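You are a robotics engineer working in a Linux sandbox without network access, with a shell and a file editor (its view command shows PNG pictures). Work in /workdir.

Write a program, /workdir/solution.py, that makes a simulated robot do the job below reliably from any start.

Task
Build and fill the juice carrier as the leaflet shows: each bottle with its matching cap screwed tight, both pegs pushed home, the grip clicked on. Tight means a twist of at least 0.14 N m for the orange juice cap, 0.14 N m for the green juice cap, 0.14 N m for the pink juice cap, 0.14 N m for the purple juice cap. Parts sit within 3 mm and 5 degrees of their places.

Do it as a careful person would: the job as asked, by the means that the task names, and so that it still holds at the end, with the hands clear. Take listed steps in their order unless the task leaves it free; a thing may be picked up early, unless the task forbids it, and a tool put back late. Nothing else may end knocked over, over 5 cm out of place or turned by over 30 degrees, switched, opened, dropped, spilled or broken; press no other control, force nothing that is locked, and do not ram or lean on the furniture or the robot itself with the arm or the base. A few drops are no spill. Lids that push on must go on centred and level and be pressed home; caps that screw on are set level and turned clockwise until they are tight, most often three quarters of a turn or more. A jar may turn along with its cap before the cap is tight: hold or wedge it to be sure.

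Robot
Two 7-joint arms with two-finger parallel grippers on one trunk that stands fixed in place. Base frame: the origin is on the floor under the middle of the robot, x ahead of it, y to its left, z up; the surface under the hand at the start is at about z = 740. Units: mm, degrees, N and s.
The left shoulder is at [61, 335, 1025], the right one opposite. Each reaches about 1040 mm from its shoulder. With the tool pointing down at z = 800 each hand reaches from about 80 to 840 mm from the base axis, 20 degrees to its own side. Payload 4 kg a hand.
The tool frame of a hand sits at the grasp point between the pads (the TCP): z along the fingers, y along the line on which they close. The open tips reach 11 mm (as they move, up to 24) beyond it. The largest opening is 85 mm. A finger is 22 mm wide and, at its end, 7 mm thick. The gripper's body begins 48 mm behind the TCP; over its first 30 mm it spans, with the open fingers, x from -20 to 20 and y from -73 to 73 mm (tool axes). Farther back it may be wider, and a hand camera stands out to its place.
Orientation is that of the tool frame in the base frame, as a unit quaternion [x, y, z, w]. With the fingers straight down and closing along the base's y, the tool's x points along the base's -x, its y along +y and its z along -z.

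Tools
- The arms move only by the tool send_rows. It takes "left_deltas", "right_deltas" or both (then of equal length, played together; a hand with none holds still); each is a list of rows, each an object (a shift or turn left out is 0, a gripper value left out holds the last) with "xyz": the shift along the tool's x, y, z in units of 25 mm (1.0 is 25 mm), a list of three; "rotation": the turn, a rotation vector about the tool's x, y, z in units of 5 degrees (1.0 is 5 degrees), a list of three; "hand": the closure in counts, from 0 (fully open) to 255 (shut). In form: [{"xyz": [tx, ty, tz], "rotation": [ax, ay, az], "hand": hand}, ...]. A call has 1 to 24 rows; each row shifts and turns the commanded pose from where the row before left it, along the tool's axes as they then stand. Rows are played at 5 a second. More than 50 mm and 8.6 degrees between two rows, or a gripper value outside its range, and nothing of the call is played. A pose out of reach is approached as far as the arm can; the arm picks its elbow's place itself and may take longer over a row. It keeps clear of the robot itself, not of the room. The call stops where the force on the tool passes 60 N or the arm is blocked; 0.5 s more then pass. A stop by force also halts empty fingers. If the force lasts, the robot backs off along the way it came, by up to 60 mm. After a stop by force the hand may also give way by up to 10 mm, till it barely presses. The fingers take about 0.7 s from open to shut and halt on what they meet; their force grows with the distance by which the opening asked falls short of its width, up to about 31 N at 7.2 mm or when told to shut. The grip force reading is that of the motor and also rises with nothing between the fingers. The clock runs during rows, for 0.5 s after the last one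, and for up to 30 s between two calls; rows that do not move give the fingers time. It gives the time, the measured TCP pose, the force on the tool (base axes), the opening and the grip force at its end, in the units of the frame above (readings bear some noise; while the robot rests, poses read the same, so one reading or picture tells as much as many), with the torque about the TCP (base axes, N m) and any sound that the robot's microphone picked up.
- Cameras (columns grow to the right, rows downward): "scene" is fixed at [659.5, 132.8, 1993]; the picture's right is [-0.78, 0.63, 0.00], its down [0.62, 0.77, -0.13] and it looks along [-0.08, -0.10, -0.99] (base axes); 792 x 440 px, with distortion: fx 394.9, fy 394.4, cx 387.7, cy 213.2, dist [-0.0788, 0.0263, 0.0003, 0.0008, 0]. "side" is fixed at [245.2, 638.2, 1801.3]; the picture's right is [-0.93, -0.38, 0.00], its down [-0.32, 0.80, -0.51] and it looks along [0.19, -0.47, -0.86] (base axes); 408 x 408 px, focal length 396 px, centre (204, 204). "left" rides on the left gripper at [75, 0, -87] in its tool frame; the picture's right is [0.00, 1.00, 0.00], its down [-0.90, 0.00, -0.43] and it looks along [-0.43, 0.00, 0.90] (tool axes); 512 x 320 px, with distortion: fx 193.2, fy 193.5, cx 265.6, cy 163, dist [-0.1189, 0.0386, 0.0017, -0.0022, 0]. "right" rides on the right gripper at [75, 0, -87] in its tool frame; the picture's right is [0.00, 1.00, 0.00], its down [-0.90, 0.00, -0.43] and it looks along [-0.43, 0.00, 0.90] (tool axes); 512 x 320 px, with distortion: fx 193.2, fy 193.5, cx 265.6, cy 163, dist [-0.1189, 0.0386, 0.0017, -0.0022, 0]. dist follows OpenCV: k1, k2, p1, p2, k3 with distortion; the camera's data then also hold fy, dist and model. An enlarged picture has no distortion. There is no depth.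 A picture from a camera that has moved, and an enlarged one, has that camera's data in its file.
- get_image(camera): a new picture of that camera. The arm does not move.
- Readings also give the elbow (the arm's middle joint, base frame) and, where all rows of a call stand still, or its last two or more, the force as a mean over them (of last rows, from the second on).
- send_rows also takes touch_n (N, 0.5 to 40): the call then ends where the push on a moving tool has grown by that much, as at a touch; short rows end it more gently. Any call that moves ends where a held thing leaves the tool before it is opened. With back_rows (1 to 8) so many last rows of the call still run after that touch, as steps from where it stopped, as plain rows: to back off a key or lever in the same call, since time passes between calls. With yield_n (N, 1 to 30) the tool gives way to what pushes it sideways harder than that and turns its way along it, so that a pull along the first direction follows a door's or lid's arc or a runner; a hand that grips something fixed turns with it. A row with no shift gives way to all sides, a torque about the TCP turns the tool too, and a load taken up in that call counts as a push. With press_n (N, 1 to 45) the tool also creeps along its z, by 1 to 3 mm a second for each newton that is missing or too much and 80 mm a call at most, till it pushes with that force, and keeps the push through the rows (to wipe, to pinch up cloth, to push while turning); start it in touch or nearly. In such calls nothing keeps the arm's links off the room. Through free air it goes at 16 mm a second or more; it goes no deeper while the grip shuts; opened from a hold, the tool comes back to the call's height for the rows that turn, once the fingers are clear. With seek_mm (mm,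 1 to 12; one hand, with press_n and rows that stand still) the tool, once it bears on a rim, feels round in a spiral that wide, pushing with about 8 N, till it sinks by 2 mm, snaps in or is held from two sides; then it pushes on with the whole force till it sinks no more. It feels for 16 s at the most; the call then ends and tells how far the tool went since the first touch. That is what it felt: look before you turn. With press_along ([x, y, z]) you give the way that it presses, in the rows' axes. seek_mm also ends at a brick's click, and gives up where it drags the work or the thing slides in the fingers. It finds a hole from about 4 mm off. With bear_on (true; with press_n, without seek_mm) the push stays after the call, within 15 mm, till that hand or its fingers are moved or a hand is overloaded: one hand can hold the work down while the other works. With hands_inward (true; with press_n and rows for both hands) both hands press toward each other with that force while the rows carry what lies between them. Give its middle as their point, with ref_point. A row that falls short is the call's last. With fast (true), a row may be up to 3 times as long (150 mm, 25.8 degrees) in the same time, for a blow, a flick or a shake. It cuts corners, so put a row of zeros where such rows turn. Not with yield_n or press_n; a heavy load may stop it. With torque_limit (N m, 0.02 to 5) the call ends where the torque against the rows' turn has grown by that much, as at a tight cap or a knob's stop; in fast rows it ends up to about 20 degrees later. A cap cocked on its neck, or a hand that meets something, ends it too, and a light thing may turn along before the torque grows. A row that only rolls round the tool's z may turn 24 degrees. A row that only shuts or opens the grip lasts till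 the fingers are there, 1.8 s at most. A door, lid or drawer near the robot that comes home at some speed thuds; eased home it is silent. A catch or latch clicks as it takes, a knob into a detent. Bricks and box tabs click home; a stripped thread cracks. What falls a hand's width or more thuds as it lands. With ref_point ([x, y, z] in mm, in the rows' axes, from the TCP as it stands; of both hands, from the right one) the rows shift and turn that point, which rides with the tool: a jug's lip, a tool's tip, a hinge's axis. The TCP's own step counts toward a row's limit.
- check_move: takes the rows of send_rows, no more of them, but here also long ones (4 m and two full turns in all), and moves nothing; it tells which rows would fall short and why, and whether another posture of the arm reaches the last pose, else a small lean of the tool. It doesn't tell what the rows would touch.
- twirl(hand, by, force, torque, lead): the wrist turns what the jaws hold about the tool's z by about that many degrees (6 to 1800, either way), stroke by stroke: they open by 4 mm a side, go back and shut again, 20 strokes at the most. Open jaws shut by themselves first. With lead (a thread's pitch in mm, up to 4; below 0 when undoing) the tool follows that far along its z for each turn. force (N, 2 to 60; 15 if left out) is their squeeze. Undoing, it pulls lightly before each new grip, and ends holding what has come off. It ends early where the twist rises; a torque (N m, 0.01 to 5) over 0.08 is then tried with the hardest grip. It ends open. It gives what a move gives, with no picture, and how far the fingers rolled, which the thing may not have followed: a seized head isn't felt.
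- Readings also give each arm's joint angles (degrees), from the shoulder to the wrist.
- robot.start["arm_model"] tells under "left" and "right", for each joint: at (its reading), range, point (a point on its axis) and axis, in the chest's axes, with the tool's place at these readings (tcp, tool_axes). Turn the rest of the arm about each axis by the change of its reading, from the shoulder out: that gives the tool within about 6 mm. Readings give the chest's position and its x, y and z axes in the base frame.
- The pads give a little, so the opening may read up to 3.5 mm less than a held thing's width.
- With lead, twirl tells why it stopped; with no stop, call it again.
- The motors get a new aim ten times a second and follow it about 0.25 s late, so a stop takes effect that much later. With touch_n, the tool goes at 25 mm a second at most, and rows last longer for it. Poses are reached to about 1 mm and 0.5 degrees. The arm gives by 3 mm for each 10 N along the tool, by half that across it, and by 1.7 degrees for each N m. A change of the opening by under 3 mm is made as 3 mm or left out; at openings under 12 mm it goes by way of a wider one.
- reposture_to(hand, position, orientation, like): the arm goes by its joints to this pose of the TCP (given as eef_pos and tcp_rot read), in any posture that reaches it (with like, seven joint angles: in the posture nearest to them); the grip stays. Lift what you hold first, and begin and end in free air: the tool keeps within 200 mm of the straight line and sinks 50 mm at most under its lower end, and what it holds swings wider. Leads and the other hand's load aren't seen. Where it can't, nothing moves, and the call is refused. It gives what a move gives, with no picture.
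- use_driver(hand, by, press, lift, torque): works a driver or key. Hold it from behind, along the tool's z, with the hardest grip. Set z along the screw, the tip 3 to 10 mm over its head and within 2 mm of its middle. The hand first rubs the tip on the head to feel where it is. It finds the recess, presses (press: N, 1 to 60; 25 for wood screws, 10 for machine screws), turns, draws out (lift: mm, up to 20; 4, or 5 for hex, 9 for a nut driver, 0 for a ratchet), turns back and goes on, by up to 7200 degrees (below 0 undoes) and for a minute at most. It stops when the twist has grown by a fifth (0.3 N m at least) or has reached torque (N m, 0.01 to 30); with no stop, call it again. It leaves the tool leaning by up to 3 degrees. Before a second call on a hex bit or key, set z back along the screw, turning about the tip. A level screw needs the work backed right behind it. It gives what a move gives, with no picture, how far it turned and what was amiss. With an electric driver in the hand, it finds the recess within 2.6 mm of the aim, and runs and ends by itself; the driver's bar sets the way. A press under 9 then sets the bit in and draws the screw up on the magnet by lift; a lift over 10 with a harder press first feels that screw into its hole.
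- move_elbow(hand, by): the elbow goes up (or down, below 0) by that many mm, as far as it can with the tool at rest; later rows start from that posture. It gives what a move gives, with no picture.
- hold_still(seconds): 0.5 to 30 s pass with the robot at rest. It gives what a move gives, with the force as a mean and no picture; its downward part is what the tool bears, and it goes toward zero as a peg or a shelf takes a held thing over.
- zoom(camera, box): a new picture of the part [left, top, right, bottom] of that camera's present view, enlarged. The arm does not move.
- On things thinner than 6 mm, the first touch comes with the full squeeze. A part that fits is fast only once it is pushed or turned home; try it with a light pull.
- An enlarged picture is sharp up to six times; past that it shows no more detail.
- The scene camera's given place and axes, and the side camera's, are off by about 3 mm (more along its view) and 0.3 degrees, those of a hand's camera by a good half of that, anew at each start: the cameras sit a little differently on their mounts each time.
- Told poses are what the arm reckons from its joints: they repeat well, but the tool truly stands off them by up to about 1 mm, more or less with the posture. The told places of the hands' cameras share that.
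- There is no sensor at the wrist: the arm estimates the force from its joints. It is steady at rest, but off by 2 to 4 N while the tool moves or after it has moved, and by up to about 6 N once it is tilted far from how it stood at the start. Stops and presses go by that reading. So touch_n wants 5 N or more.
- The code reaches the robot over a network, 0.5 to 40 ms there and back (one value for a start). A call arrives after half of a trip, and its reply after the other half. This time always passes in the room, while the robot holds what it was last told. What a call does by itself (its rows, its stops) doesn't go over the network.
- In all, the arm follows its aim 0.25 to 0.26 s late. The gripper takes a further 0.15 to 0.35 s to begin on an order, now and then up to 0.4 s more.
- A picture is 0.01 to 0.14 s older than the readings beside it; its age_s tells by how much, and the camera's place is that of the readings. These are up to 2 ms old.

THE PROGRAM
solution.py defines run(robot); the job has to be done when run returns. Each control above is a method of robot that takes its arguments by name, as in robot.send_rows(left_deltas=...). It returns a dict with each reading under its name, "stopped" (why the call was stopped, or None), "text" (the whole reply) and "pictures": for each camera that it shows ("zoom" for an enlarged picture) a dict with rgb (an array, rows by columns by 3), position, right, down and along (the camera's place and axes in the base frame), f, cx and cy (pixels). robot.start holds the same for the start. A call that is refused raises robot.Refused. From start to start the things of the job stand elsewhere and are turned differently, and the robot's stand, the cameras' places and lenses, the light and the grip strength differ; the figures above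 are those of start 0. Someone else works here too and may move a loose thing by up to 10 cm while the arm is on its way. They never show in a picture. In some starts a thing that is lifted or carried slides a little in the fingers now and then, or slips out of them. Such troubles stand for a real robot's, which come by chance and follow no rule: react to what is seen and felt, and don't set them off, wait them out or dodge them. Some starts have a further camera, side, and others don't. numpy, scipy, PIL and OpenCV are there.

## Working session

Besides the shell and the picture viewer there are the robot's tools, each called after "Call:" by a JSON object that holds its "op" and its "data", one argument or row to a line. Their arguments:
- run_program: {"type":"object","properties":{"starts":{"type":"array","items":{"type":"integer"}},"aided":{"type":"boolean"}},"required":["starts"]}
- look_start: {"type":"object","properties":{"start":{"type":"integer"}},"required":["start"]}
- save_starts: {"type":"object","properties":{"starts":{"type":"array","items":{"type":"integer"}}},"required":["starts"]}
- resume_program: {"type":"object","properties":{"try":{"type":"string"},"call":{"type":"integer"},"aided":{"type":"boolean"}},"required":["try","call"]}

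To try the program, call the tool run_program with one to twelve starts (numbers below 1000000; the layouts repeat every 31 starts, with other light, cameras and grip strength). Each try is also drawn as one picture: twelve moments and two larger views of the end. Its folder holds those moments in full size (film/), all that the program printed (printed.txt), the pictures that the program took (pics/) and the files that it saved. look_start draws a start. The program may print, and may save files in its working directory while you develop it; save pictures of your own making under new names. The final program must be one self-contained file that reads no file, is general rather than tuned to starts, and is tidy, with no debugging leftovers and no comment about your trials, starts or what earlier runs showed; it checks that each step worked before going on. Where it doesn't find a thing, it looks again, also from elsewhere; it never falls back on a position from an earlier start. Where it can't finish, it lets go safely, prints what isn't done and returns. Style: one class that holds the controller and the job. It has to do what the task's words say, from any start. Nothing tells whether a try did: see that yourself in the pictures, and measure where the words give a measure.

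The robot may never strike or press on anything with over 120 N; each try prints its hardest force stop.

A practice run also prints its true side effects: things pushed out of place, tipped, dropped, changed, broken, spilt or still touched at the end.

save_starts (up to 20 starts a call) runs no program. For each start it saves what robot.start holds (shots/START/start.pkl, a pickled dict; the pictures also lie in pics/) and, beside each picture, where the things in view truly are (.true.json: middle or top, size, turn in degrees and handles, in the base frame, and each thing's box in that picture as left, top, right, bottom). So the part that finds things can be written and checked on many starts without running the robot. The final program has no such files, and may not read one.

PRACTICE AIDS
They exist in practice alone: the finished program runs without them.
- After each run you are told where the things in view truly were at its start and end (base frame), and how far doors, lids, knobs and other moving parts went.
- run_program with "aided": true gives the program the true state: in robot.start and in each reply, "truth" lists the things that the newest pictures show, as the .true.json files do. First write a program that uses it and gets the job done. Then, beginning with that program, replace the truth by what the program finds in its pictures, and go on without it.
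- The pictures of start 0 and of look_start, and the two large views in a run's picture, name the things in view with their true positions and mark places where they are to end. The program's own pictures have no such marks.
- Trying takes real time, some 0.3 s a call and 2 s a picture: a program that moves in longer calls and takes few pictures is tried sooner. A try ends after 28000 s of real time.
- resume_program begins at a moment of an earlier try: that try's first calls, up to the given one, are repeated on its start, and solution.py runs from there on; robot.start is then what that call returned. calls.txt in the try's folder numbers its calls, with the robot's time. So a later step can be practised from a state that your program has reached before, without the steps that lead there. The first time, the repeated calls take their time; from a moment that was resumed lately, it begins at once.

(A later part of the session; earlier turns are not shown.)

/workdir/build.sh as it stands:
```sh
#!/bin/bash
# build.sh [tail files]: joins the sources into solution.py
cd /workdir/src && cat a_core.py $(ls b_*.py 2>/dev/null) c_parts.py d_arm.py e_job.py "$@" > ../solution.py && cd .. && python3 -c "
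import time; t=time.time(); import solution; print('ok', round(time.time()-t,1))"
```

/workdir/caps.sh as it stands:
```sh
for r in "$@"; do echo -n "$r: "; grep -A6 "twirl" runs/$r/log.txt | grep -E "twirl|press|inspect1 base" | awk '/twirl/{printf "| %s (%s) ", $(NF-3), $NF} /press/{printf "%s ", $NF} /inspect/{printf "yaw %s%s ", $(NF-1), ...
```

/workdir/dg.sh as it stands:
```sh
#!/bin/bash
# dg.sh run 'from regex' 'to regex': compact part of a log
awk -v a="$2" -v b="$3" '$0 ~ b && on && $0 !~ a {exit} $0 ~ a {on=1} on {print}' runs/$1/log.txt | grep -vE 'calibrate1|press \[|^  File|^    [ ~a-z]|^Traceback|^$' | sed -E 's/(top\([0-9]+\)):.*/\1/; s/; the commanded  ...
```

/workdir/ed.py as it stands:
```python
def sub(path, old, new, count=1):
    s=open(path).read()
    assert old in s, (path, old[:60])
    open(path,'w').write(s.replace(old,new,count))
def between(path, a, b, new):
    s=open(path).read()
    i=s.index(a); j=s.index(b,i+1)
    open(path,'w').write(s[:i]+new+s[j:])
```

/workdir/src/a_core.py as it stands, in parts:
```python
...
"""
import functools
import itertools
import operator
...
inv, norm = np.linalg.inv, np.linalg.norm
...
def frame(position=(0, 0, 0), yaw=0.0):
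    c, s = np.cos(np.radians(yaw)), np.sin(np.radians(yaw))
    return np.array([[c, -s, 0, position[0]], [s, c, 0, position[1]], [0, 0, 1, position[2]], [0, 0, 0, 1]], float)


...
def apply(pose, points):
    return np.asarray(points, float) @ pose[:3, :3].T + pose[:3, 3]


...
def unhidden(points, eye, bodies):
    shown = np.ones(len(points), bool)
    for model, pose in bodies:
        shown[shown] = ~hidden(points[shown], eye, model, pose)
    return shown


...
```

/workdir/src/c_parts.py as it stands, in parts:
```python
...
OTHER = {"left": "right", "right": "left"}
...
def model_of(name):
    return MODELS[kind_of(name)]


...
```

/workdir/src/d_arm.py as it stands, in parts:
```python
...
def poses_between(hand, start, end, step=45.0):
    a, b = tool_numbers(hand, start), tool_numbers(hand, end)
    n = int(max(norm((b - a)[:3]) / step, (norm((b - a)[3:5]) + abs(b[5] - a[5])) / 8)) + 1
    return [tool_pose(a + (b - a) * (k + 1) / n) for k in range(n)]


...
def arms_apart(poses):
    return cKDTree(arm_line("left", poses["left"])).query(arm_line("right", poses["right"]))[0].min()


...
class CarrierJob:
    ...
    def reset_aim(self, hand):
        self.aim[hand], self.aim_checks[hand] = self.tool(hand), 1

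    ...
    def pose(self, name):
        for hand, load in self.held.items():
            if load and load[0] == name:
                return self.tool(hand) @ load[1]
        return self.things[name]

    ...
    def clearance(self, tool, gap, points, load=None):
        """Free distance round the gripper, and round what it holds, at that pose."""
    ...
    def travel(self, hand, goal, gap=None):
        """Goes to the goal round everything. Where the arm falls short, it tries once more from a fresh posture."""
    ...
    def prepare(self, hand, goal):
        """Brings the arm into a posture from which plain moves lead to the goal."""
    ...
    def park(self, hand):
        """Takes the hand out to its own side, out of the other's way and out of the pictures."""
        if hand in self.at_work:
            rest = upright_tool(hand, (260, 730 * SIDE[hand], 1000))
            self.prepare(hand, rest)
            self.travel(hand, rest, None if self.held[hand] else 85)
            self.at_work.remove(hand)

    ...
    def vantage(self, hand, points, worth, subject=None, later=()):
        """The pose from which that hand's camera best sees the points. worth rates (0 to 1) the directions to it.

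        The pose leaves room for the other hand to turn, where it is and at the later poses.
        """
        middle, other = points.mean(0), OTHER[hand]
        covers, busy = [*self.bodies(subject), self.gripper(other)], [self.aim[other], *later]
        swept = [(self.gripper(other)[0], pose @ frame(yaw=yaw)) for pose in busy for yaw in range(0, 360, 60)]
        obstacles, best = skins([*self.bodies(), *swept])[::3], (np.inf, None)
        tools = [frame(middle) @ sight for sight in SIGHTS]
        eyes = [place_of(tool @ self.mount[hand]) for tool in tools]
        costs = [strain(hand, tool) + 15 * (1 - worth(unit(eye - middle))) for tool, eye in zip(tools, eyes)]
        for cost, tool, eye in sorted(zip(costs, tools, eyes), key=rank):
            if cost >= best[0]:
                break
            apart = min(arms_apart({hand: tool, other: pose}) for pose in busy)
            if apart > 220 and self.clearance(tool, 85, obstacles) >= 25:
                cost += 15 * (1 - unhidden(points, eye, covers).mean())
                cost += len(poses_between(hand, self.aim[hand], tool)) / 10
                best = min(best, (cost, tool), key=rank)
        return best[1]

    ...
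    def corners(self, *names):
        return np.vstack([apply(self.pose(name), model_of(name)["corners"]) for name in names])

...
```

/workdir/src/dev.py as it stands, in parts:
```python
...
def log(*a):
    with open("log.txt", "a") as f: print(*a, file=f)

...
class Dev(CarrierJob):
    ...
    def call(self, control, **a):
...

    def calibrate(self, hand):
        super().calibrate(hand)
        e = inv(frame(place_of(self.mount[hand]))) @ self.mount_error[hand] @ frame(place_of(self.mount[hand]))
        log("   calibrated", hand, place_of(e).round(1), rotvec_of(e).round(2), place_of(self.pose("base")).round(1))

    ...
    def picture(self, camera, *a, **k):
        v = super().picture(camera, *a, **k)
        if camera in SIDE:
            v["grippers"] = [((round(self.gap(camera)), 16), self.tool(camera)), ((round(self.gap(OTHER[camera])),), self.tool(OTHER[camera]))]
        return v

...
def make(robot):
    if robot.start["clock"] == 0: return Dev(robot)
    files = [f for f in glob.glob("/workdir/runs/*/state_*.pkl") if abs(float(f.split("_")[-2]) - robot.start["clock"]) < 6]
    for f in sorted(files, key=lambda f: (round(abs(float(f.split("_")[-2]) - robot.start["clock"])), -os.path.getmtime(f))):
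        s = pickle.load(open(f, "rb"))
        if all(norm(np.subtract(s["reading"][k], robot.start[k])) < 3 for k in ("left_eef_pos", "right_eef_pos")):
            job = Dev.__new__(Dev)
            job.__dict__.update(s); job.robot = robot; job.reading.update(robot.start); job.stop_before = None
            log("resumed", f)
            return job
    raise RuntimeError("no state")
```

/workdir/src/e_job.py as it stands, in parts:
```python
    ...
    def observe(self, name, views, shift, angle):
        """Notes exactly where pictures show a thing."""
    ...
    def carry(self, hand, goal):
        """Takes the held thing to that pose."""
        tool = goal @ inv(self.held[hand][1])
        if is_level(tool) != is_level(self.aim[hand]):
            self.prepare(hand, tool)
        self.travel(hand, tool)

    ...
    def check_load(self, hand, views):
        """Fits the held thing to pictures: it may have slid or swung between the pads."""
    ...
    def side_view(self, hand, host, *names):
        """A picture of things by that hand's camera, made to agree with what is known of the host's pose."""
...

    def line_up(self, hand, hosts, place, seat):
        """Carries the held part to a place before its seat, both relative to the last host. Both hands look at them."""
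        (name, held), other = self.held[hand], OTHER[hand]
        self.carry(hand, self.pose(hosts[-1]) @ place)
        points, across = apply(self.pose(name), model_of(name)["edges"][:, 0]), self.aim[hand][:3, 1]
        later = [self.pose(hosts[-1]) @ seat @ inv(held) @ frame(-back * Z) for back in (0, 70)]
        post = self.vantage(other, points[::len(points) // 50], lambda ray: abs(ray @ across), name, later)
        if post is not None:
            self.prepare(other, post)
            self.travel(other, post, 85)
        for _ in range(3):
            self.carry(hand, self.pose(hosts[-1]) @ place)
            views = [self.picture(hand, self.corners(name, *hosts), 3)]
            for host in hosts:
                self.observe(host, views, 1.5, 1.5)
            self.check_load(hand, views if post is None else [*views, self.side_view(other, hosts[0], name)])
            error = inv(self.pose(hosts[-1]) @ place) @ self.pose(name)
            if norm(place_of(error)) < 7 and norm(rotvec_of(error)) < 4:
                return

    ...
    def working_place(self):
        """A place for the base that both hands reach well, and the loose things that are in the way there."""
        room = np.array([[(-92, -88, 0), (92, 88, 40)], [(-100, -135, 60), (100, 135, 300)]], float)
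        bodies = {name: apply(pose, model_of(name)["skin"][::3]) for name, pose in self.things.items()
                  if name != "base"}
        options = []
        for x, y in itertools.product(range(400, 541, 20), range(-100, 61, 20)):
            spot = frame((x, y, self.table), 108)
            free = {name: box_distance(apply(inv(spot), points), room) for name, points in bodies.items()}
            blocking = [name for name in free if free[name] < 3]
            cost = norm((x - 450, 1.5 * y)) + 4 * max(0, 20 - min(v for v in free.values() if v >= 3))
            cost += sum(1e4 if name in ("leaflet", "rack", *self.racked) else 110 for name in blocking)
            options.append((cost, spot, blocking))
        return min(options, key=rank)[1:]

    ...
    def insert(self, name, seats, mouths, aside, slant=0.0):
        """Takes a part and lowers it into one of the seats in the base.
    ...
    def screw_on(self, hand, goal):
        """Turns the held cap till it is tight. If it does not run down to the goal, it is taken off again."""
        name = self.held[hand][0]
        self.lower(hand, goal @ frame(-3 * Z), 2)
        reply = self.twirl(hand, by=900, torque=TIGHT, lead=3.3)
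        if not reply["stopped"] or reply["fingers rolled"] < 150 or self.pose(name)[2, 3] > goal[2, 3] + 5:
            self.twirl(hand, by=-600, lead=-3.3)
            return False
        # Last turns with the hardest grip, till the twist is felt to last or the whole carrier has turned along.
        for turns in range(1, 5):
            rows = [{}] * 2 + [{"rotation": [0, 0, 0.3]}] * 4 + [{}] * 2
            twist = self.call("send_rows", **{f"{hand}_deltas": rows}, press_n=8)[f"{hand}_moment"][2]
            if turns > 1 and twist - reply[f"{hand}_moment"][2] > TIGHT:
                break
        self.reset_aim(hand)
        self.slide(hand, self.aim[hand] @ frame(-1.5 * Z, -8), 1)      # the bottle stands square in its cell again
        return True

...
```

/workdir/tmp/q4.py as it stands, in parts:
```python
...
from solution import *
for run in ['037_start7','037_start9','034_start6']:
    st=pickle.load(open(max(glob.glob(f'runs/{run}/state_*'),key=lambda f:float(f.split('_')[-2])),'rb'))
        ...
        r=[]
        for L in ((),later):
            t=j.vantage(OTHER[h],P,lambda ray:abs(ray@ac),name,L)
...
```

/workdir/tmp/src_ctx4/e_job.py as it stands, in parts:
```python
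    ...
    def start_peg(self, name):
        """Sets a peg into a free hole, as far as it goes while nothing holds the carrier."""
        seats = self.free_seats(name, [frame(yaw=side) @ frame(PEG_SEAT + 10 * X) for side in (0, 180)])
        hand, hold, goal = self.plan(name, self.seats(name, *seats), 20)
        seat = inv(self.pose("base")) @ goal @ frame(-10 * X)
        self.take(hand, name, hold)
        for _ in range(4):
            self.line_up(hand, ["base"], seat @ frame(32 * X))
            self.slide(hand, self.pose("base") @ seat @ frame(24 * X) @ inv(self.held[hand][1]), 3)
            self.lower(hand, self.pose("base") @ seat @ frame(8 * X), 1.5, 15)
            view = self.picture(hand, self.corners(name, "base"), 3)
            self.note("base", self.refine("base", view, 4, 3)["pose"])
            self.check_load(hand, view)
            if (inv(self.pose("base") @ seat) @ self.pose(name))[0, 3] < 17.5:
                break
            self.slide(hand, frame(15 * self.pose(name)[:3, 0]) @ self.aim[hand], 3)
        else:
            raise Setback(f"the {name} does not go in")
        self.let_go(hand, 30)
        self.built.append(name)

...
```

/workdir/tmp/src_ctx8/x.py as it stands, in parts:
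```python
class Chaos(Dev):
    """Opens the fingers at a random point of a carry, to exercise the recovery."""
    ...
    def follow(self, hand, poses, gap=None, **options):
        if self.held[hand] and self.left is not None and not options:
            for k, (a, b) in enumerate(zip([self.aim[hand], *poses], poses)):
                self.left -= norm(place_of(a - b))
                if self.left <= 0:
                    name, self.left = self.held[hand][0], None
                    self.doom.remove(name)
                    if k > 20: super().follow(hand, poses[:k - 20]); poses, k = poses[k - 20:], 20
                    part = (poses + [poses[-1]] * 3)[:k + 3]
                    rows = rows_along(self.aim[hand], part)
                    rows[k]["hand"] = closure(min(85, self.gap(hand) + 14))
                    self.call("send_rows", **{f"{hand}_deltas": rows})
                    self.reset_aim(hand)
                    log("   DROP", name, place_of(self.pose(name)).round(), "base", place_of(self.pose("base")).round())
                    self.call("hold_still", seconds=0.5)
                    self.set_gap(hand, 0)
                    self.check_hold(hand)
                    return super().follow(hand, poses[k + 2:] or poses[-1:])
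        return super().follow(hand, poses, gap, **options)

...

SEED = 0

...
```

```bash
cd /workdir && cat > tmp/e1.py <<'E'
import sys,re; sys.path.insert(0,'/workdir')
from ed import *
D,J,C,B='src/d_arm.py','src/e_job.py','src/c_parts.py','src/b_find.py'
sub(J,'for turns in range(1, 5):','for _ in range(4):')
sub(J,'if turns > 1 and twist','if twist')
sub(J,'self.table), 108)','self.table), 105)')
between(D,'            apart = min(arms_apart({hand: tool','                best = min(best, (cost, tool)','''            way = poses_between(hand, self.aim[hand], tool)
            pairs = [(tool, pose) for pose in later] + [(pose, busy[0]) for pose in (frame(80 * Z) @ tool, *way[::-3])]
            if (all(arms_apart({hand: own, other: pose}) > 230 for own, pose in pairs)
                    and self.clearance(tool, 85, obstacles) >= 25):
                cost += 15 * (1 - unhidden(points, eye, covers).mean()) + len(way) / 10
''')
between(J,'    def line_up(','            error = inv(self.pose(hosts[-1]) @ place)','''    def watch(self, hand, name, later):
        """Takes the free hand to where it sees the other's load from the side. Returns whether it got there."""
        points, across = apply(self.pose(name), model_of(name)["edges"][:, 0]), self.aim[OTHER[hand]][:3, 1]
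        post = self.vantage(hand, points[::len(points) // 50], lambda ray: abs(ray @ across), name, later)
        if post is not None:
            with contextlib.suppress(Setback):
                self.prepare(hand, post)
                self.travel(hand, post, 85)
                return True
        self.park(hand)
        return False

    def line_up(self, hand, hosts, place, seat):
        """Carries the held part to a place before its seat, both relative to the last host. Both hands look at them."""
        (name, held), other = self.held[hand], OTHER[hand]
        self.carry(hand, self.pose(hosts[-1]) @ place)
        seated = self.pose(hosts[-1]) @ seat @ inv(held)
        watched = self.watch(other, name, [seated, seated @ frame(-70 * Z)])
        for _ in range(3):
            self.carry(hand, self.pose(hosts[-1]) @ place)
            views = [self.picture(hand, self.corners(name, *hosts), 3)]
            for host in hosts:
                self.observe(host, views, 1.5, 1.5)
            self.check_load(hand, [*views, self.side_view(other, hosts[0], name)] if watched else views)
''')
sub('src/a_core.py','import functools\n','import contextlib\nimport functools\n')
sub('src/dev.py','    def calibrate(self, hand):','''    def watch(self, *a):
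        ok = super().watch(*a)
        if not ok: log("!! no observer")
        return ok

    def calibrate(self, hand):''')
E
python3 tmp/e1.py; ./final.sh; ./build.sh dev.py y.py; sed -i "s/\['037_start7','037_start9','034_start6'\]/['039_start16','038_start15','038_start3']/; s/for L in ((),later)/for L in (later,)/" tmp/q4.py; python3 tmp/q4.py; timeout 550 python3 dry.py | awk '{s=$1; for(i=2;i<=NF;i++) if ($i ~ /:[lr]([1-9][0-9]|inf)/ || $i ~ /!!/) s=s" "$i; print s}'
```

```text
ok 2131
ok 0.6
039_start16 pl1 0.9/0.9/1; pl2 0.8/0.9/0; gr1 0.9/0.9/1; gr2 0.8/0.9/0; did 1.0/0.9/0; pub 1.0/0.9/0; pib 0.9/0.8/0; orb 0.8/0.9/0; grb 1.0/0.9/0; puc 1.0/0.5/0; pic 0.9/0.4/0; orc 1.0/0.5/0; grc 1.0/0.5/0; hah 1.0/0.9/0; pe1 0.8/0.8/0; pe2 0.9/0.8/0; grg 0.8/0.8/0 6
038_start15 pl1 0.9/0.9/2; pl2 0.7/0.9/0; gr1 0.9/0.9/2; gr2 0.7/0.9/0; did 1.0/0.9/1; pub 1.0/0.9/0; pib 0.7/0.9/0; orb 0.7/0.9/0; grb 1.0/0.9/0; puc 0.9/0.5/1; pic 1.0/0.5/0; orc 1.0/0.4/0; grc 1.0/0.6/0; hah 0.9/0.9/0; pe1 0.8/0.9/0; pe2 0.8/0.8/0; grg 0.9/0.9/0 5
038_start3 pl1 0.9/0.9/1; pl2 0.8/0.9/0; gr1 0.9/0.9/1; gr2 0.8/0.9/0; did 1.0/0.8/0; pub 1.0/0.9/0; pib 0.9/0.8/0; orb 1.0/1.0/0; grb 0.7/1.0/0; puc 0.9/0.5/0; pic 1.0/0.5/0; orc 0.9/0.4/0; grc 0.8/0.5/0; hah 1.0/0.9/0; pe1 0.8/0.8/0; pe2 0.8/0.8/0; grg 0.9/0.8/1 6
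0
1
2 hah:r10L
3
4
5
6
7
8
9
10
11
12
13
14
15
16
17
18
```

```bash
cd /workdir && python3 - <<'E'
import sys; sys.path.insert(0,'/workdir')
from ed import *
s=open('src/x.py').read(); s=s[:s.index('SEED = 0')]+'''SEED = 1
LIGHT = {"slat": 0.1, "divider": 0.3, "bottle": 0.15, "cap": 0.2, "peg": 0.3, "grip": 1, "handle": 1}
PLANS = {17: LIGHT, 18: LIGHT}

def run(robot):
    Chaos.odds = PLANS.get(int(os.getcwd().split("start")[-1]), {})
    (Chaos if Chaos.odds else Dev)(robot).run()
'''
s=s.replace('''                    self.call("hold_still", seconds=0.5)
''','''                    if name == "handle":
                        self.call("send_rows", **{f"{hand}_deltas": [{"xyz": [0, 0, -1.2]}, {}]}); self.reset_aim(hand)
                    self.call("hold_still", seconds=0.5)
''')
open('src/x.py','w').write(s)
E
./build.sh dev.py x.py; ./dg.sh 038_start3 '== orange cap' '== green cap' 150 | head -14
```

```text
ok 0.7
== orange cap call 412 clock 891.1
 f109 top(5)
 take orange cap right [ 731. -71. 767. -4. -11. -200.] [ 25. 66. 0. 47. 10. 58. -50.]
 f110 inspect1 orange cap: sup 0.83/48 col 1.00 at [735.5 -70.6 740. ] -0.0 d [1.1 1.2 0. ] [ 0. 0. -0.]
 [423] shut right 36.8 [-0.2 0.4 0. ]
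 [425] stopped in row 7 (right hand): the held thing left the tool
!! orange cap RuntimeError('the orange cap slipped out of the fingers')
== drawing back call 425 clock 916.9
== orange cap call 426 clock 919.6
 f112 HUNT orange cap at [ 713. -101. 760.] views 3: sup 0.70/243 col 1.00 mid [ 716.1 -102.4 746.2] up [-0. -0.01 1. ]
 f111 top(5)
 take orange cap right [ 716. -102. 765. 0. 0. -121.] [20. 70. 0. 38. -0. 72. 39.]
 f113 inspect1 orange cap: sup 0.62/77 col 0.92 at [ 716.6 -101.4 740.2] 88.4 d [ 1. -0.5 0.2] [ 0. 0. -0.4]
 [445] shut right 36.4 [1.2 0.2 0.2]
```

Call:
{"op": "run_program", "data": {
  "starts": [17,18,4,47]
}}

```text
start 17: the program ran to its end; ended at 1741 s after 820 calls; force stops 0; side effects: none; picture: runs/040_start17/film.png
truly, at the start (base frame, mm): carrier base middle [483.0, 37.0, 779.0], turned 136.0 degrees; plain slat middle [590.0, 296.0, 767.0], turned -94.0 degrees; green slat middle [555.0, 298.0, 767.0], turned -94.0 degrees; plain slat middle [659.0, 292.0, 767.0], turned -94.0 degrees; green slat middle [625.0, 294.0, 767.0], turned -94.0 degrees; cross divider middle [694.0, 290.0, 782.0], turned -94.0 degrees; handle board middle [734.0, 287.0, 844.0], turned -94.0 degrees; locking peg middle [724.0, 406.0, 748.0], turned -81.0 degrees; locking peg middle [632.0, 418.0, 748.0], turned -123.0 degrees; mango juice bottle middle [570.0, -135.0, 799.0], turned 106.0 degrees; lime juice bottle middle [692.0, 85.0, 799.0], turned 11.0 degrees; guava juice bottle middle [760.0, -43.0, 799.0], turned 151.0 degrees; grape juice bottle middle [433.0, -262.0, 799.0], turned -12.0 degrees; orange juice cap middle [517.0, -376.0, 747.0], turned -23.0 degrees; green juice cap middle [473.0, -172.0, 747.0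], turned -81.0 degrees; pink juice cap middle [527.0, -452.0, 747.0], turned 161.0 degrees
truly, at the end (base frame, mm): carrier base middle [449.0, 3.0, 779.0], turned -89.0 degrees; plain slat middle [512.0, 4.0, 767.0], turned -89.0 degrees; green slat middle [512.0, 5.0, 797.0], turned -89.0 degrees; plain slat middle [387.0, 2.0, 767.0], turned -89.0 degrees; green slat middle [387.0, 2.0, 797.0], turned -89.0 degrees; cross divider middle [449.0, 3.0, 782.0], turned -179.0 degrees; handle board middle [449.0, 4.0, 844.0], turned -89.0 degrees; locking peg middle [450.0, -67.0, 800.0], turned -90.0 degrees; mango juice bottle middle [415.0, 35.0, 811.0], turned 180.0 degrees; lime juice bottle middle [416.0, -28.0, 811.0], turned 0.0 degrees; guava juice bottle middle [484.0, -27.0, 811.0], turned 90.0 degrees; grape juice bottle middle [483.0, 36.0, 811.0], turned 0.0 degrees; orange juice cap middle [415.0, 35.0, 865.0], turned -52.0 degrees; green juice cap middle [416.0, -28.0, 865.0], turned -143.0 degrees; pink juice cap middle [484.0, -27.0, 865.0], turned -19.0 degrees; purple juice cap middle [483.0, 36.0, 865.0], turned 33.0 degrees
divider: the divider slipped out of the fingers
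peg 2: the peg 2 slipped out of the fingers
peg 2: the fingers missed the peg 2
grip: the grip slipped out of the fingers
The carrier is built and filled.

start 18: the program ran to its end; ended at 1758 s after 796 calls; force stops 0; side effects: none; picture: runs/040_start18/film.png
truly, at the start (base frame, mm): carrier base middle [550.0, 34.0, 779.0], turned -14.0 degrees; plain slat middle [531.0, 320.0, 767.0], turned -95.0 degrees; green slat middle [496.0, 323.0, 767.0], turned -95.0 degrees; plain slat middle [601.0, 315.0, 767.0], turned -95.0 degrees; green slat middle [566.0, 318.0, 767.0], turned -95.0 degrees; cross divider middle [636.0, 312.0, 782.0], turned -95.0 degrees; handle board middle [676.0, 309.0, 844.0], turned -95.0 degrees; locking peg middle [833.0, 428.0, 748.0], turned -27.0 degrees; locking peg middle [705.0, 509.0, 748.0], turned -97.0 degrees; mango juice bottle middle [750.0, -4.0, 799.0], turned 160.0 degrees; lime juice bottle middle [679.0, 174.0, 799.0], turned -5.0 degrees; guava juice bottle middle [520.0, -263.0, 799.0], turned -130.0 degrees; grape juice bottle middle [524.0, -365.0, 799.0], turned 134.0 degrees; orange juice cap middle [590.0, -163.0, 747.0], turned 60.0 degrees; green juice cap middle [615.0, -301.0, 747.0], turned -84.0 degrees; pink juice cap middle [619.0, -378.0, 747.0], turned -50.0 degrees
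truly, at the end (base frame, mm): carrier base middle [449.0, 5.0, 779.0], turned 97.0 degrees; plain slat middle [511.0, 12.0, 767.0], turned -83.0 degrees; green slat middle [511.0, 12.0, 797.0], turned -83.0 degrees; plain slat middle [386.0, -2.0, 767.0], turned -83.0 degrees; green slat middle [386.0, -3.0, 797.0], turned -83.0 degrees; cross divider middle [448.0, 4.0, 782.0], turned 7.0 degrees; handle board middle [448.0, 5.0, 844.0], turned -83.0 degrees; locking peg middle [456.0, -65.0, 800.0], turned -84.0 degrees; locking peg middle [441.0, 75.0, 800.0], turned 98.0 degrees; mango juice bottle middle [411.0, 31.0, 811.0], turned 96.0 degrees; lime juice bottle middle [420.0, -30.0, 811.0], turned 6.0 degrees; guava juice bottle middle [487.0, -23.0, 811.0], turned -85.0 degrees; grape juice bottle middle [479.0, 40.0, 811.0], turned -175.0 degrees; orange juice cap middle [411.0, 31.0, 865.0], turned -115.0 degrees; green juice cap middle [420.0, -30.0, 865.0], turned -137.0 degrees; pink juice cap middle [487.0, -23.0, 865.0], turned -105.0 degrees
purple bottle: the purple bottle slipped out of the fingers
peg 1: the peg 1 slipped out of the fingers
peg 1: the fingers missed the peg 1
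peg 2: the peg 2 slipped out of the fingers
grip: the grip slipped out of the fingers
The carrier is built and filled.

start 4: the program ran to its end; ended at 1816 s after 835 calls; force stops 0; side effects: none; picture: runs/040_start4/film.png
truly, at the start (base frame, mm): carrier base middle [621.0, 45.0, 779.0], turned -133.0 degrees; plain slat middle [512.0, 263.0, 767.0], turned -96.0 degrees; green slat middle [478.0, 267.0, 767.0], turned -96.0 degrees; plain slat middle [582.0, 256.0, 767.0], turned -96.0 degrees; green slat middle [547.0, 260.0, 767.0], turned -96.0 degrees; cross divider middle [617.0, 253.0, 782.0], turned -96.0 degrees; handle board middle [657.0, 248.0, 844.0], turned -96.0 degrees; locking peg middle [812.0, 329.0, 748.0], turned -2.0 degrees; locking peg middle [527.0, 434.0, 748.0], turned 2.0 degrees; mango juice bottle middle [591.0, -102.0, 799.0], turned -87.0 degrees; lime juice bottle middle [387.0, -142.0, 799.0], turned 122.0 degrees; guava juice bottle middle [783.0, 76.0, 799.0], turned 172.0 degrees; grape juice bottle middle [589.0, -396.0, 799.0], turned 117.0 degrees; orange juice cap middle [762.0, -395.0, 747.0], turned -52.0 degrees; green juice cap middle [663.0, -169.0, 747.0], turned 28.0 degrees; pink juice cap middle [555.0, -212.0, 747.0], turned 103.0 degrees
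truly, at the end (base frame, mm): carrier base middle [422.0, 18.0, 779.0], turned -83.0 degrees; plain slat middle [360.0, 11.0, 767.0], turned -83.0 degrees; green slat middle [360.0, 11.0, 797.0], turned -83.0 degrees; plain slat middle [484.0, 26.0, 767.0], turned -83.0 degrees; green slat middle [484.0, 26.0, 797.0], turned -83.0 degrees; cross divider middle [422.0, 19.0, 782.0], turned 7.0 degrees; handle board middle [422.0, 19.0, 844.0], turned -83.0 degrees; locking peg middle [430.0, -52.0, 800.0], turned -84.0 degrees; locking peg middle [414.0, 88.0, 799.0], turned 97.0 degrees; mango juice bottle middle [460.0, -9.0, 811.0], turned 5.0 degrees; lime juice bottle middle [452.0, 55.0, 811.0], turned -174.0 degrees; guava juice bottle middle [386.0, 47.0, 811.0], turned -84.0 degrees; grape juice bottle middle [394.0, -17.0, 811.0], turned -174.0 degrees; orange juice cap middle [460.0, -9.0, 865.0], turned -102.0 degrees; green juice cap middle [452.0, 55.0, 865.0], turned -25.0 degrees; pink juice cap middle [386.0, 47.0, 865.0], turned -11.0 degrees
pink bottle: the pink bottle slipped out of the fingers
pink bottle: there was no room to grip the pink bottle
peg 1: the peg 1 slipped out of the fingers
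peg 2: the fingers missed the peg 2
The carrier is built and filled.

start 47: the program ran to its end; ended at 1544 s after 764 calls; force stops 0; side effects: none; picture: runs/040_start47/film.png
truly, at the start (base frame, mm): carrier base middle [648.0, 142.0, 779.0], turned -26.0 degrees; plain slat middle [597.0, 334.0, 767.0], turned -77.0 degrees; green slat middle [563.0, 326.0, 767.0], turned -77.0 degrees; plain slat middle [665.0, 349.0, 767.0], turned -77.0 degrees; green slat middle [631.0, 342.0, 767.0], turned -77.0 degrees; cross divider middle [699.0, 357.0, 782.0], turned -77.0 degrees; handle board middle [738.0, 366.0, 844.0], turned -77.0 degrees; locking peg middle [749.0, 503.0, 748.0], turned -150.0 degrees; locking peg middle [631.0, 456.0, 748.0], turned -44.0 degrees; mango juice bottle middle [426.0, 198.0, 799.0], turned 79.0 degrees; lime juice bottle middle [751.0, -364.0, 799.0], turned 164.0 degrees; guava juice bottle middle [716.0, -60.0, 799.0], turned 91.0 degrees; grape juice bottle middle [620.0, -298.0, 799.0], turned -107.0 degrees; orange juice cap middle [535.0, -125.0, 747.0], turned -47.0 degrees; green juice cap middle [769.0, -173.0, 747.0], turned 172.0 degrees; pink juice cap middle [559.0, -193.0, 747.0], turned -70.0 degrees
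truly, at the end (base frame, mm): carrier base middle [458.0, 5.0, 779.0], turned 88.0 degrees; plain slat middle [521.0, 4.0, 767.0], turned -92.0 degrees; green slat middle [521.0, 3.0, 797.0], turned -92.0 degrees; plain slat middle [395.0, 8.0, 767.0], turned -92.0 degrees; green slat middle [395.0, 7.0, 797.0], turned -92.0 degrees; cross divider middle [458.0, 5.0, 782.0], turned -2.0 degrees; handle board middle [458.0, 5.0, 844.0], turned -92.0 degrees; locking peg middle [460.0, 76.0, 800.0], turned 88.0 degrees; locking peg middle [456.0, -65.0, 799.0], turned -92.0 degrees; mango juice bottle middle [427.0, 38.0, 811.0], turned 87.0 degrees; lime juice bottle middle [425.0, -24.0, 811.0], turned -93.0 degrees; guava juice bottle middle [491.0, -28.0, 811.0], turned 87.0 degrees; grape juice bottle middle [494.0, 37.0, 811.0], turned -93.0 degrees; orange juice cap middle [427.0, 38.0, 865.0], turned -21.0 degrees; green juice cap middle [425.0, -24.0, 865.0], turned 108.0 degrees; pink juice cap middle [491.0, -28.0, 865.0], turned -13.0 degrees
placing the base: the fingers missed the base
The carrier is built and filled.
```

```bash
cd /workdir && grep -A6 "DROP handle" runs/040_start1[78]/log.txt | cut -c17-170; grep -B5 -A7 "missed" runs/040_start1[78]/log.txt | cut -c25-170 | grep -v -e top -e "== "; ./dg.sh 040_start4 '== pink bottle' '== orange bottle' 150;  grep -B4 -A5 "missed" runs/040_start4/log.txt | cut -c1-150 | grep -v -e top -e "== "; bash caps.sh 040_start17 040_start18 040_start4 040_start47
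```

```text
/log.txt:   DROP handle [735. 287. 781.] base [443.   1. 739.]
/log.txt-   [559] shut left 19.5 [ 4.4 -1.   6.3]
/log.txt-  f127 line_up1 base: sup 0.00/0 col 0.00 at [442.7   1.1 738.9] -89.8 d [0. 0. 0.] [-0.  0.  0.]
/log.txt-  f128 side_view1 base: sup 0.75/269 col -1.00 at [443.1   1.4 739.4] -89.8 d [-0.2  0.4  0.5] [ 0.  0. -0.]
/log.txt-  f129 check_load2 handle: sup 0.70/508 col -1.00 at [434.9   2.4 882.8] -90.6 d [-0.2  0.5 -4.7] [-1.   0.5 -0.1]
/log.txt-  f130 line_up1 base: sup 0.00/0 col 0.00 at [442.7   1.1 738.9] -89.8 d [0. 0. 0.] [-0.  0.  0.]
/log.txt-  f131 side_view1 base: sup 0.76/268 col -1.00 at [443.2   1.4 739.3] -89.8 d [-0.3  0.5  0.4] [ 0.  0. -0.]

/log.txt:   DROP handle [656. 187. 796.] base [443.   7. 740.]
/log.txt-   [505] shut left 19.9 [-0.2 -2.1  8.4]
/log.txt-  f125 line_up1 base: sup 0.00/0 col 0.00 at [443.1   6.5 739.9] -83.1 d [ 0. -0.  0.] [0. 0. 0.]
/log.txt-  f126 side_view1 base: sup 0.74/284 col -1.00 at [443.1   5.8 740.2] -83.1 d [ 0.7 -0.   0.3] [ 0. -0. -0.]
/log.txt-  f127 check_load2 handle: sup 0.59/535 col -1.00 at [450.3   6.8 886.8] -83.9 d [ 0.6 -0.  -0.8] [2.7 0.6 0.6]
/log.txt-  f128 line_up1 base: sup 0.00/0 col 0.00 at [443.1   6.5 739.9] -83.1 d [ 0. -0.  0.] [0. 0. 0.]
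/log.txt-  f129 side_view1 base: sup 0.78/290 col -1.00 at [443.2   5.9 740.1] -83.1 d [0.6 0.  0.2] [ 0. -0. -0.]
-  f144 HUNT peg 2 at [669. 420. 760.] views 3: sup 0.88/346 col 0.97 mid [670.9 434.7 747.3] up [-0.01  1.   -0.02] cpu 108
-   take peg 2 left [671. 434. 765.  -0.  -0. 165.] [-9. 58.  0. 66. -0. 56. 24.]
-  f145 inspect1 peg 2: sup 0.89/102 col 0.97 at [668.5 425.3 739.7] -105.2 d [-0.6  0.2 -0.3] [-0.   0.  -0.2]
-   [669] shut left 0.0 [ 1.2 -0.4  1.4]
:!! peg 2 RuntimeError('the fingers missed the peg 2')
-  f147 HUNT peg 2 at [749. 415. 760.] views 3: sup 0.87/338 col 0.96 mid [751.6 428.4 747.1] up [-0.01 -0.04 -1.  ] cpu 117
-   take peg 2 left [748. 419. 767.  -0.   0. 252.] [ -7.  69.   0.  39.  -0.  72. -65.]
-  f148 inspect1 peg 2: sup 0.94/103 col 0.98 at [748.5 419.4 739.8] -108.2 d [-0.9 -0.2 -0.2] [ 0.   0.  -0.6]
-   [686] shut left 15.9 [ 1.   0.3 -0.4]

-  f136 HUNT peg 1 at [824. 398. 760.] views 3: sup 0.80/369 col 0.95 mid [819.2 404.7 747.8] up [-0.02 -0.06 -1.  ] cpu 96
-   take peg 1 left [816. 400. 767.  15. -14. 227.] [  1.  69.   0.  44.  18.  55. -57.]
-  f137 inspect1 peg 1: sup 0.97/72 col 0.99 at [826.5 397.5 739.9] -43.5 d [-0.1 -0.2 -0.1] [ 0.   0.  -0.7]
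-   [566] shut left 0.0 [-2.7 -0.8  4.7]
:!! peg 1 RuntimeError('the fingers missed the peg 1')
-  f139 HUNT peg 1 at [879. 371. 760.] views 3: sup 0.77/348 col 0.96 mid [874.3 378.1 747.9] up [-0.02 -0.04 -1.  ] cpu 103
-   take peg 1 left [868. 371. 767.  26. -24. 227.] [  8.  74.   0.  40.  37.  51. -75.]
-  f140 inspect1 peg 1: sup 0.98/102 col 0.97 at [882.3 371.1 739.8] -43.4 d [ 0.2  0.4 -0.2] [ 0.   0.  -0.6]
-   [585] shut left 38.4 [-1.2  0.   6.4]
== pink bottle call 232 clock 441.7
 f066 top(11)
 take pink bottle left [780. 76. 865. -2. -15. 173.] [ 21. 63. 0. 36. 4. 66. -15.]
 f067 inspect1 pink bottle: sup 0.74/81 col 0.58 at [783.4 75.5 740.1] -7.2 d [-0.1 0.2 0.1] [ 0. 0. -0.1]
 [249] shut left 28.1 [0.7 0.5 0.2]
 [251] stopped in row 13 (left hand): the held thing left the tool
!! pink bottle RuntimeError('the pink bottle slipped out of the fingers')
== drawing back call 251 clock 475.2
== pink bottle call 252 clock 477.9
 f069 HUNT pink bottle at [529. 88. 760.] views 3: sup 0.74/599 col 0.73 mid [504.2 111.9 764.5] up [ 0.01 1. -0. ]
 f068 top(7)
 take pink bottle right [ 517. 99. 768. 31. 32. -224.] [ 25. 73. 0. 47. -42. 82. -54.]
 f070 inspect1 pink bottle: sup 0.86/160 col 0.83 at [545.4 71.3 763.9] -44.6 d [-0.1 0. 0.9] [-0.3 -0. -0. ]
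 [274] shut right 46.4 [-0.6 -0.4 4.2]
 f071 check_load1 pink bottle: sup 0.76/59 at [654.5 78.1 788.5] -90.2 d [-2.3 0.3 2.1] [ 0.2 -0.3 0.1]
 [279] lower short 1.8 [ 1.5 -2.7 1.4]
 take pink bottle right [655. 123. 775. 30. -0. -90.] [ 27. 67. 0. 50. -34. 53. 81.]
 f072 inspect1 pink bottle: sup 0.78/152 col 0.80 at [656.3 71.7 763.7] -89.8 d [-0.2 1.1 -3.3] [0.2 0. 0. ]
 [287] shut right 46.4 [-1.1 -3.1 2.6]
 f073 check_load1 pink bottle: sup 0.57/126 at [655.8 75.5 789. ] -119.9 d [0.1 0.2 0.3] [ 0.1 -0.1 0. ]
 [292] lower short 1.1 [-1.1 -1.4 1.2]
 take pink bottle left [682. 123. 777. -0. 0. 60.] [ 19. 62. 0. 53. -0. 65. 101.]
 f074 inspect1 pink bottle: sup 0.77/159 col 0.76 at [655.7 75. 763.8] -119.6 d [-0.2 0.1 0.4] [0.4 0. 0. ]
 [302] shut left 46.4 [0.3 0.8 0.3]
 f075 check_load1 pink bottle: sup 0.55/157 at [654.7 75.2 789.3] 0.2 d [-0. -0.2 -0.1] [ 0. -0.1 -0.2]
 [308] lower short 1.3 [ 0.9 0.7 -0.1]
 [312] stopped in row 13 (left hand): TOUCH
!! pink bottle RuntimeError('there was no room to grip the pink bottle')
== drawing back call 314 clock 626.8
== pink bottle call 315 clock 629.5
 f077 HUNT pink bottle at [607. 116. 760.] views 3: sup 0.78/587 col 0.69 mid [571. 116.4 763.9] up [1. 0.01 0. ]
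 f076 top(7)
 take pink bottle right [ 571. 116. 770. -1. -30. -181.] [ 52. 57. 0. 78. 44. 35. -88.]
 f078 inspect1 pink bottle: sup 0.95/155 col 0.80 at [630.1 114.9 763.7] -1.1 d [-0.3 -0.3 -0.4] [0.1 0. 0. ]
 [337] shut right 46.4 [-0.2 -0.4 -0.7]
 f079 check_load1 pink bottle: sup 0.62/126 at [606.5 377.1 766.4] -150.2 d [-1.9 0.5 0.5] [ 0.1 -1.4 0.2]
 [343] lower short 3.8 [-1.3 -2.2 2.7]
 take pink bottle left [605. 375. 866. 0. -0. 210.] [ -4. 41. 0. 80. 0. 58. -26.]
 f080 inspect1 pink bottle: sup 0.88/183 col 0.58 at [602.5 375. 740.1] -150.0 d [ 2.1 -1.3 0.1] [ 0. -0. -0.]
 [353] shut left 28.1 [ 1.6 -0.1 -0.1]
 f081 line_up1 base: sup 0.75/277 col 0.85 at [419.7 16.4 740.2] 106.3 d [ 0.3 0.2 -0.2] [-0. -0. -0.]
 f082 side_view1 base: sup 0.98/392 at [419.2 16.5 739.1] 106.3 d [ 0.2 0.5 -1.2] [ 0. -0.1 -0.1]
 f083 check_load2 pink bottle: sup 0.83/328 at [382.7 37.1 828.9] 106.4 d [ 0.7 0.3 -1.2] [-0. -0.3 0.1]
 [364] lower short -0.2 [ 1.7 -1.1 -2.4]
 [367] lower short 1.8 [-0.1 0. 1.2]
 f084 misfit1 base: sup 0.73/339 col 0.89 at [420. 16.5 740.1] 106.3 d [ 0. -0.3 -0.1] [-0. -0. -0.]
 f085 side_view1 base: sup 0.95/392 at [419.2 16.5 739.1] 106.2 d [ 0.2 0.7 -1. ] [ 0. -0.1 -0.1]
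 f086 misfit2 pink bottle: sup 0.75/263 col 0.55 at [380.2 37.2 753. ] 106.0 d [-0.7 -0.8 0.9] [-0. 0.2 -0.3]
   take peg 2 left [815. 329. 769.  -0. -20. 179.] [ 0. 63.  0. 57. -0. 40.  1.]
  f149 inspect1 peg 2: sup 0.94/77 col 1.00 at [822.3 328.1 739.8] -1.7 d [ 1.4 -0.1 -0.2] [ 0.  -0.  -0.6]
   [707] shut left 0.0 [ 0.7 -0.7 -1.5]
!! peg 2 RuntimeError('the fingers missed the peg 2')
  f151 HUNT peg 2 at [856. 260. 760.] views 3: sup 0.78/353 col 0.96 mid [851.  263.1 748.1] up [-0.   -1.   -0.03] cpu 145
   take peg 2 left [855. 264. 769.   2. -20. 186.] [  7.  71.   0.  39.   6.  51. -16.]
040_start17: | 440.0 (0.0 0.52) yaw -3. | 453.0 (-0.07 0.48) yaw -5.1 | 438.0 (-0.03 0.46) yaw -5.6 | 439.0 (0.19 0.34) 0.48) yaw -1.9 
040_start18: | 441.0 (-0.04 0.34) yaw -0.1 | 457.0 (-0.02 0.47) yaw -4.8 | 440.0 (0.06 0.34) yaw -2.9 | 457.0 (0.04 0.34) yaw -0.8 yaw 0.0.3 
040_start4: | 441.0 (-0.04 0.25) yaw -3. | 441.0 (0.07 0.38) yaw -2.6 | 441.0 (-0.16 0.52) yaw -0.1 | 437.0 (0.05 0.38) yaw -3.9 yaw -0. 
040_start47: | 437.0 (-0.01 0.37) yaw -3.4 | 438.0 (-0.03 0.28) yaw -7.4 | 441.0 (0.11 0.48) yaw -0.2 | 447.0 (-0.13 0.34) yaw -6. yaw 0.0.1 
```

```bash
cd /workdir && cat final.sh && ./final.sh && wc -l solution.py
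```

```text
#!/bin/bash
# final.sh: joins the sources into the finished solution.py
cd /workdir/src && { cat a_core.py b_find.py c_parts.py d_arm.py e_job.py | grep -vE '^\s*self\.(seen|found|hunted)\('; printf '\n\ndef run(robot):\n    CarrierJob(robot).run()\n'; } > ../solution.py && cd .. && python3 lint.py
ok 2131
2130 solution.py
```

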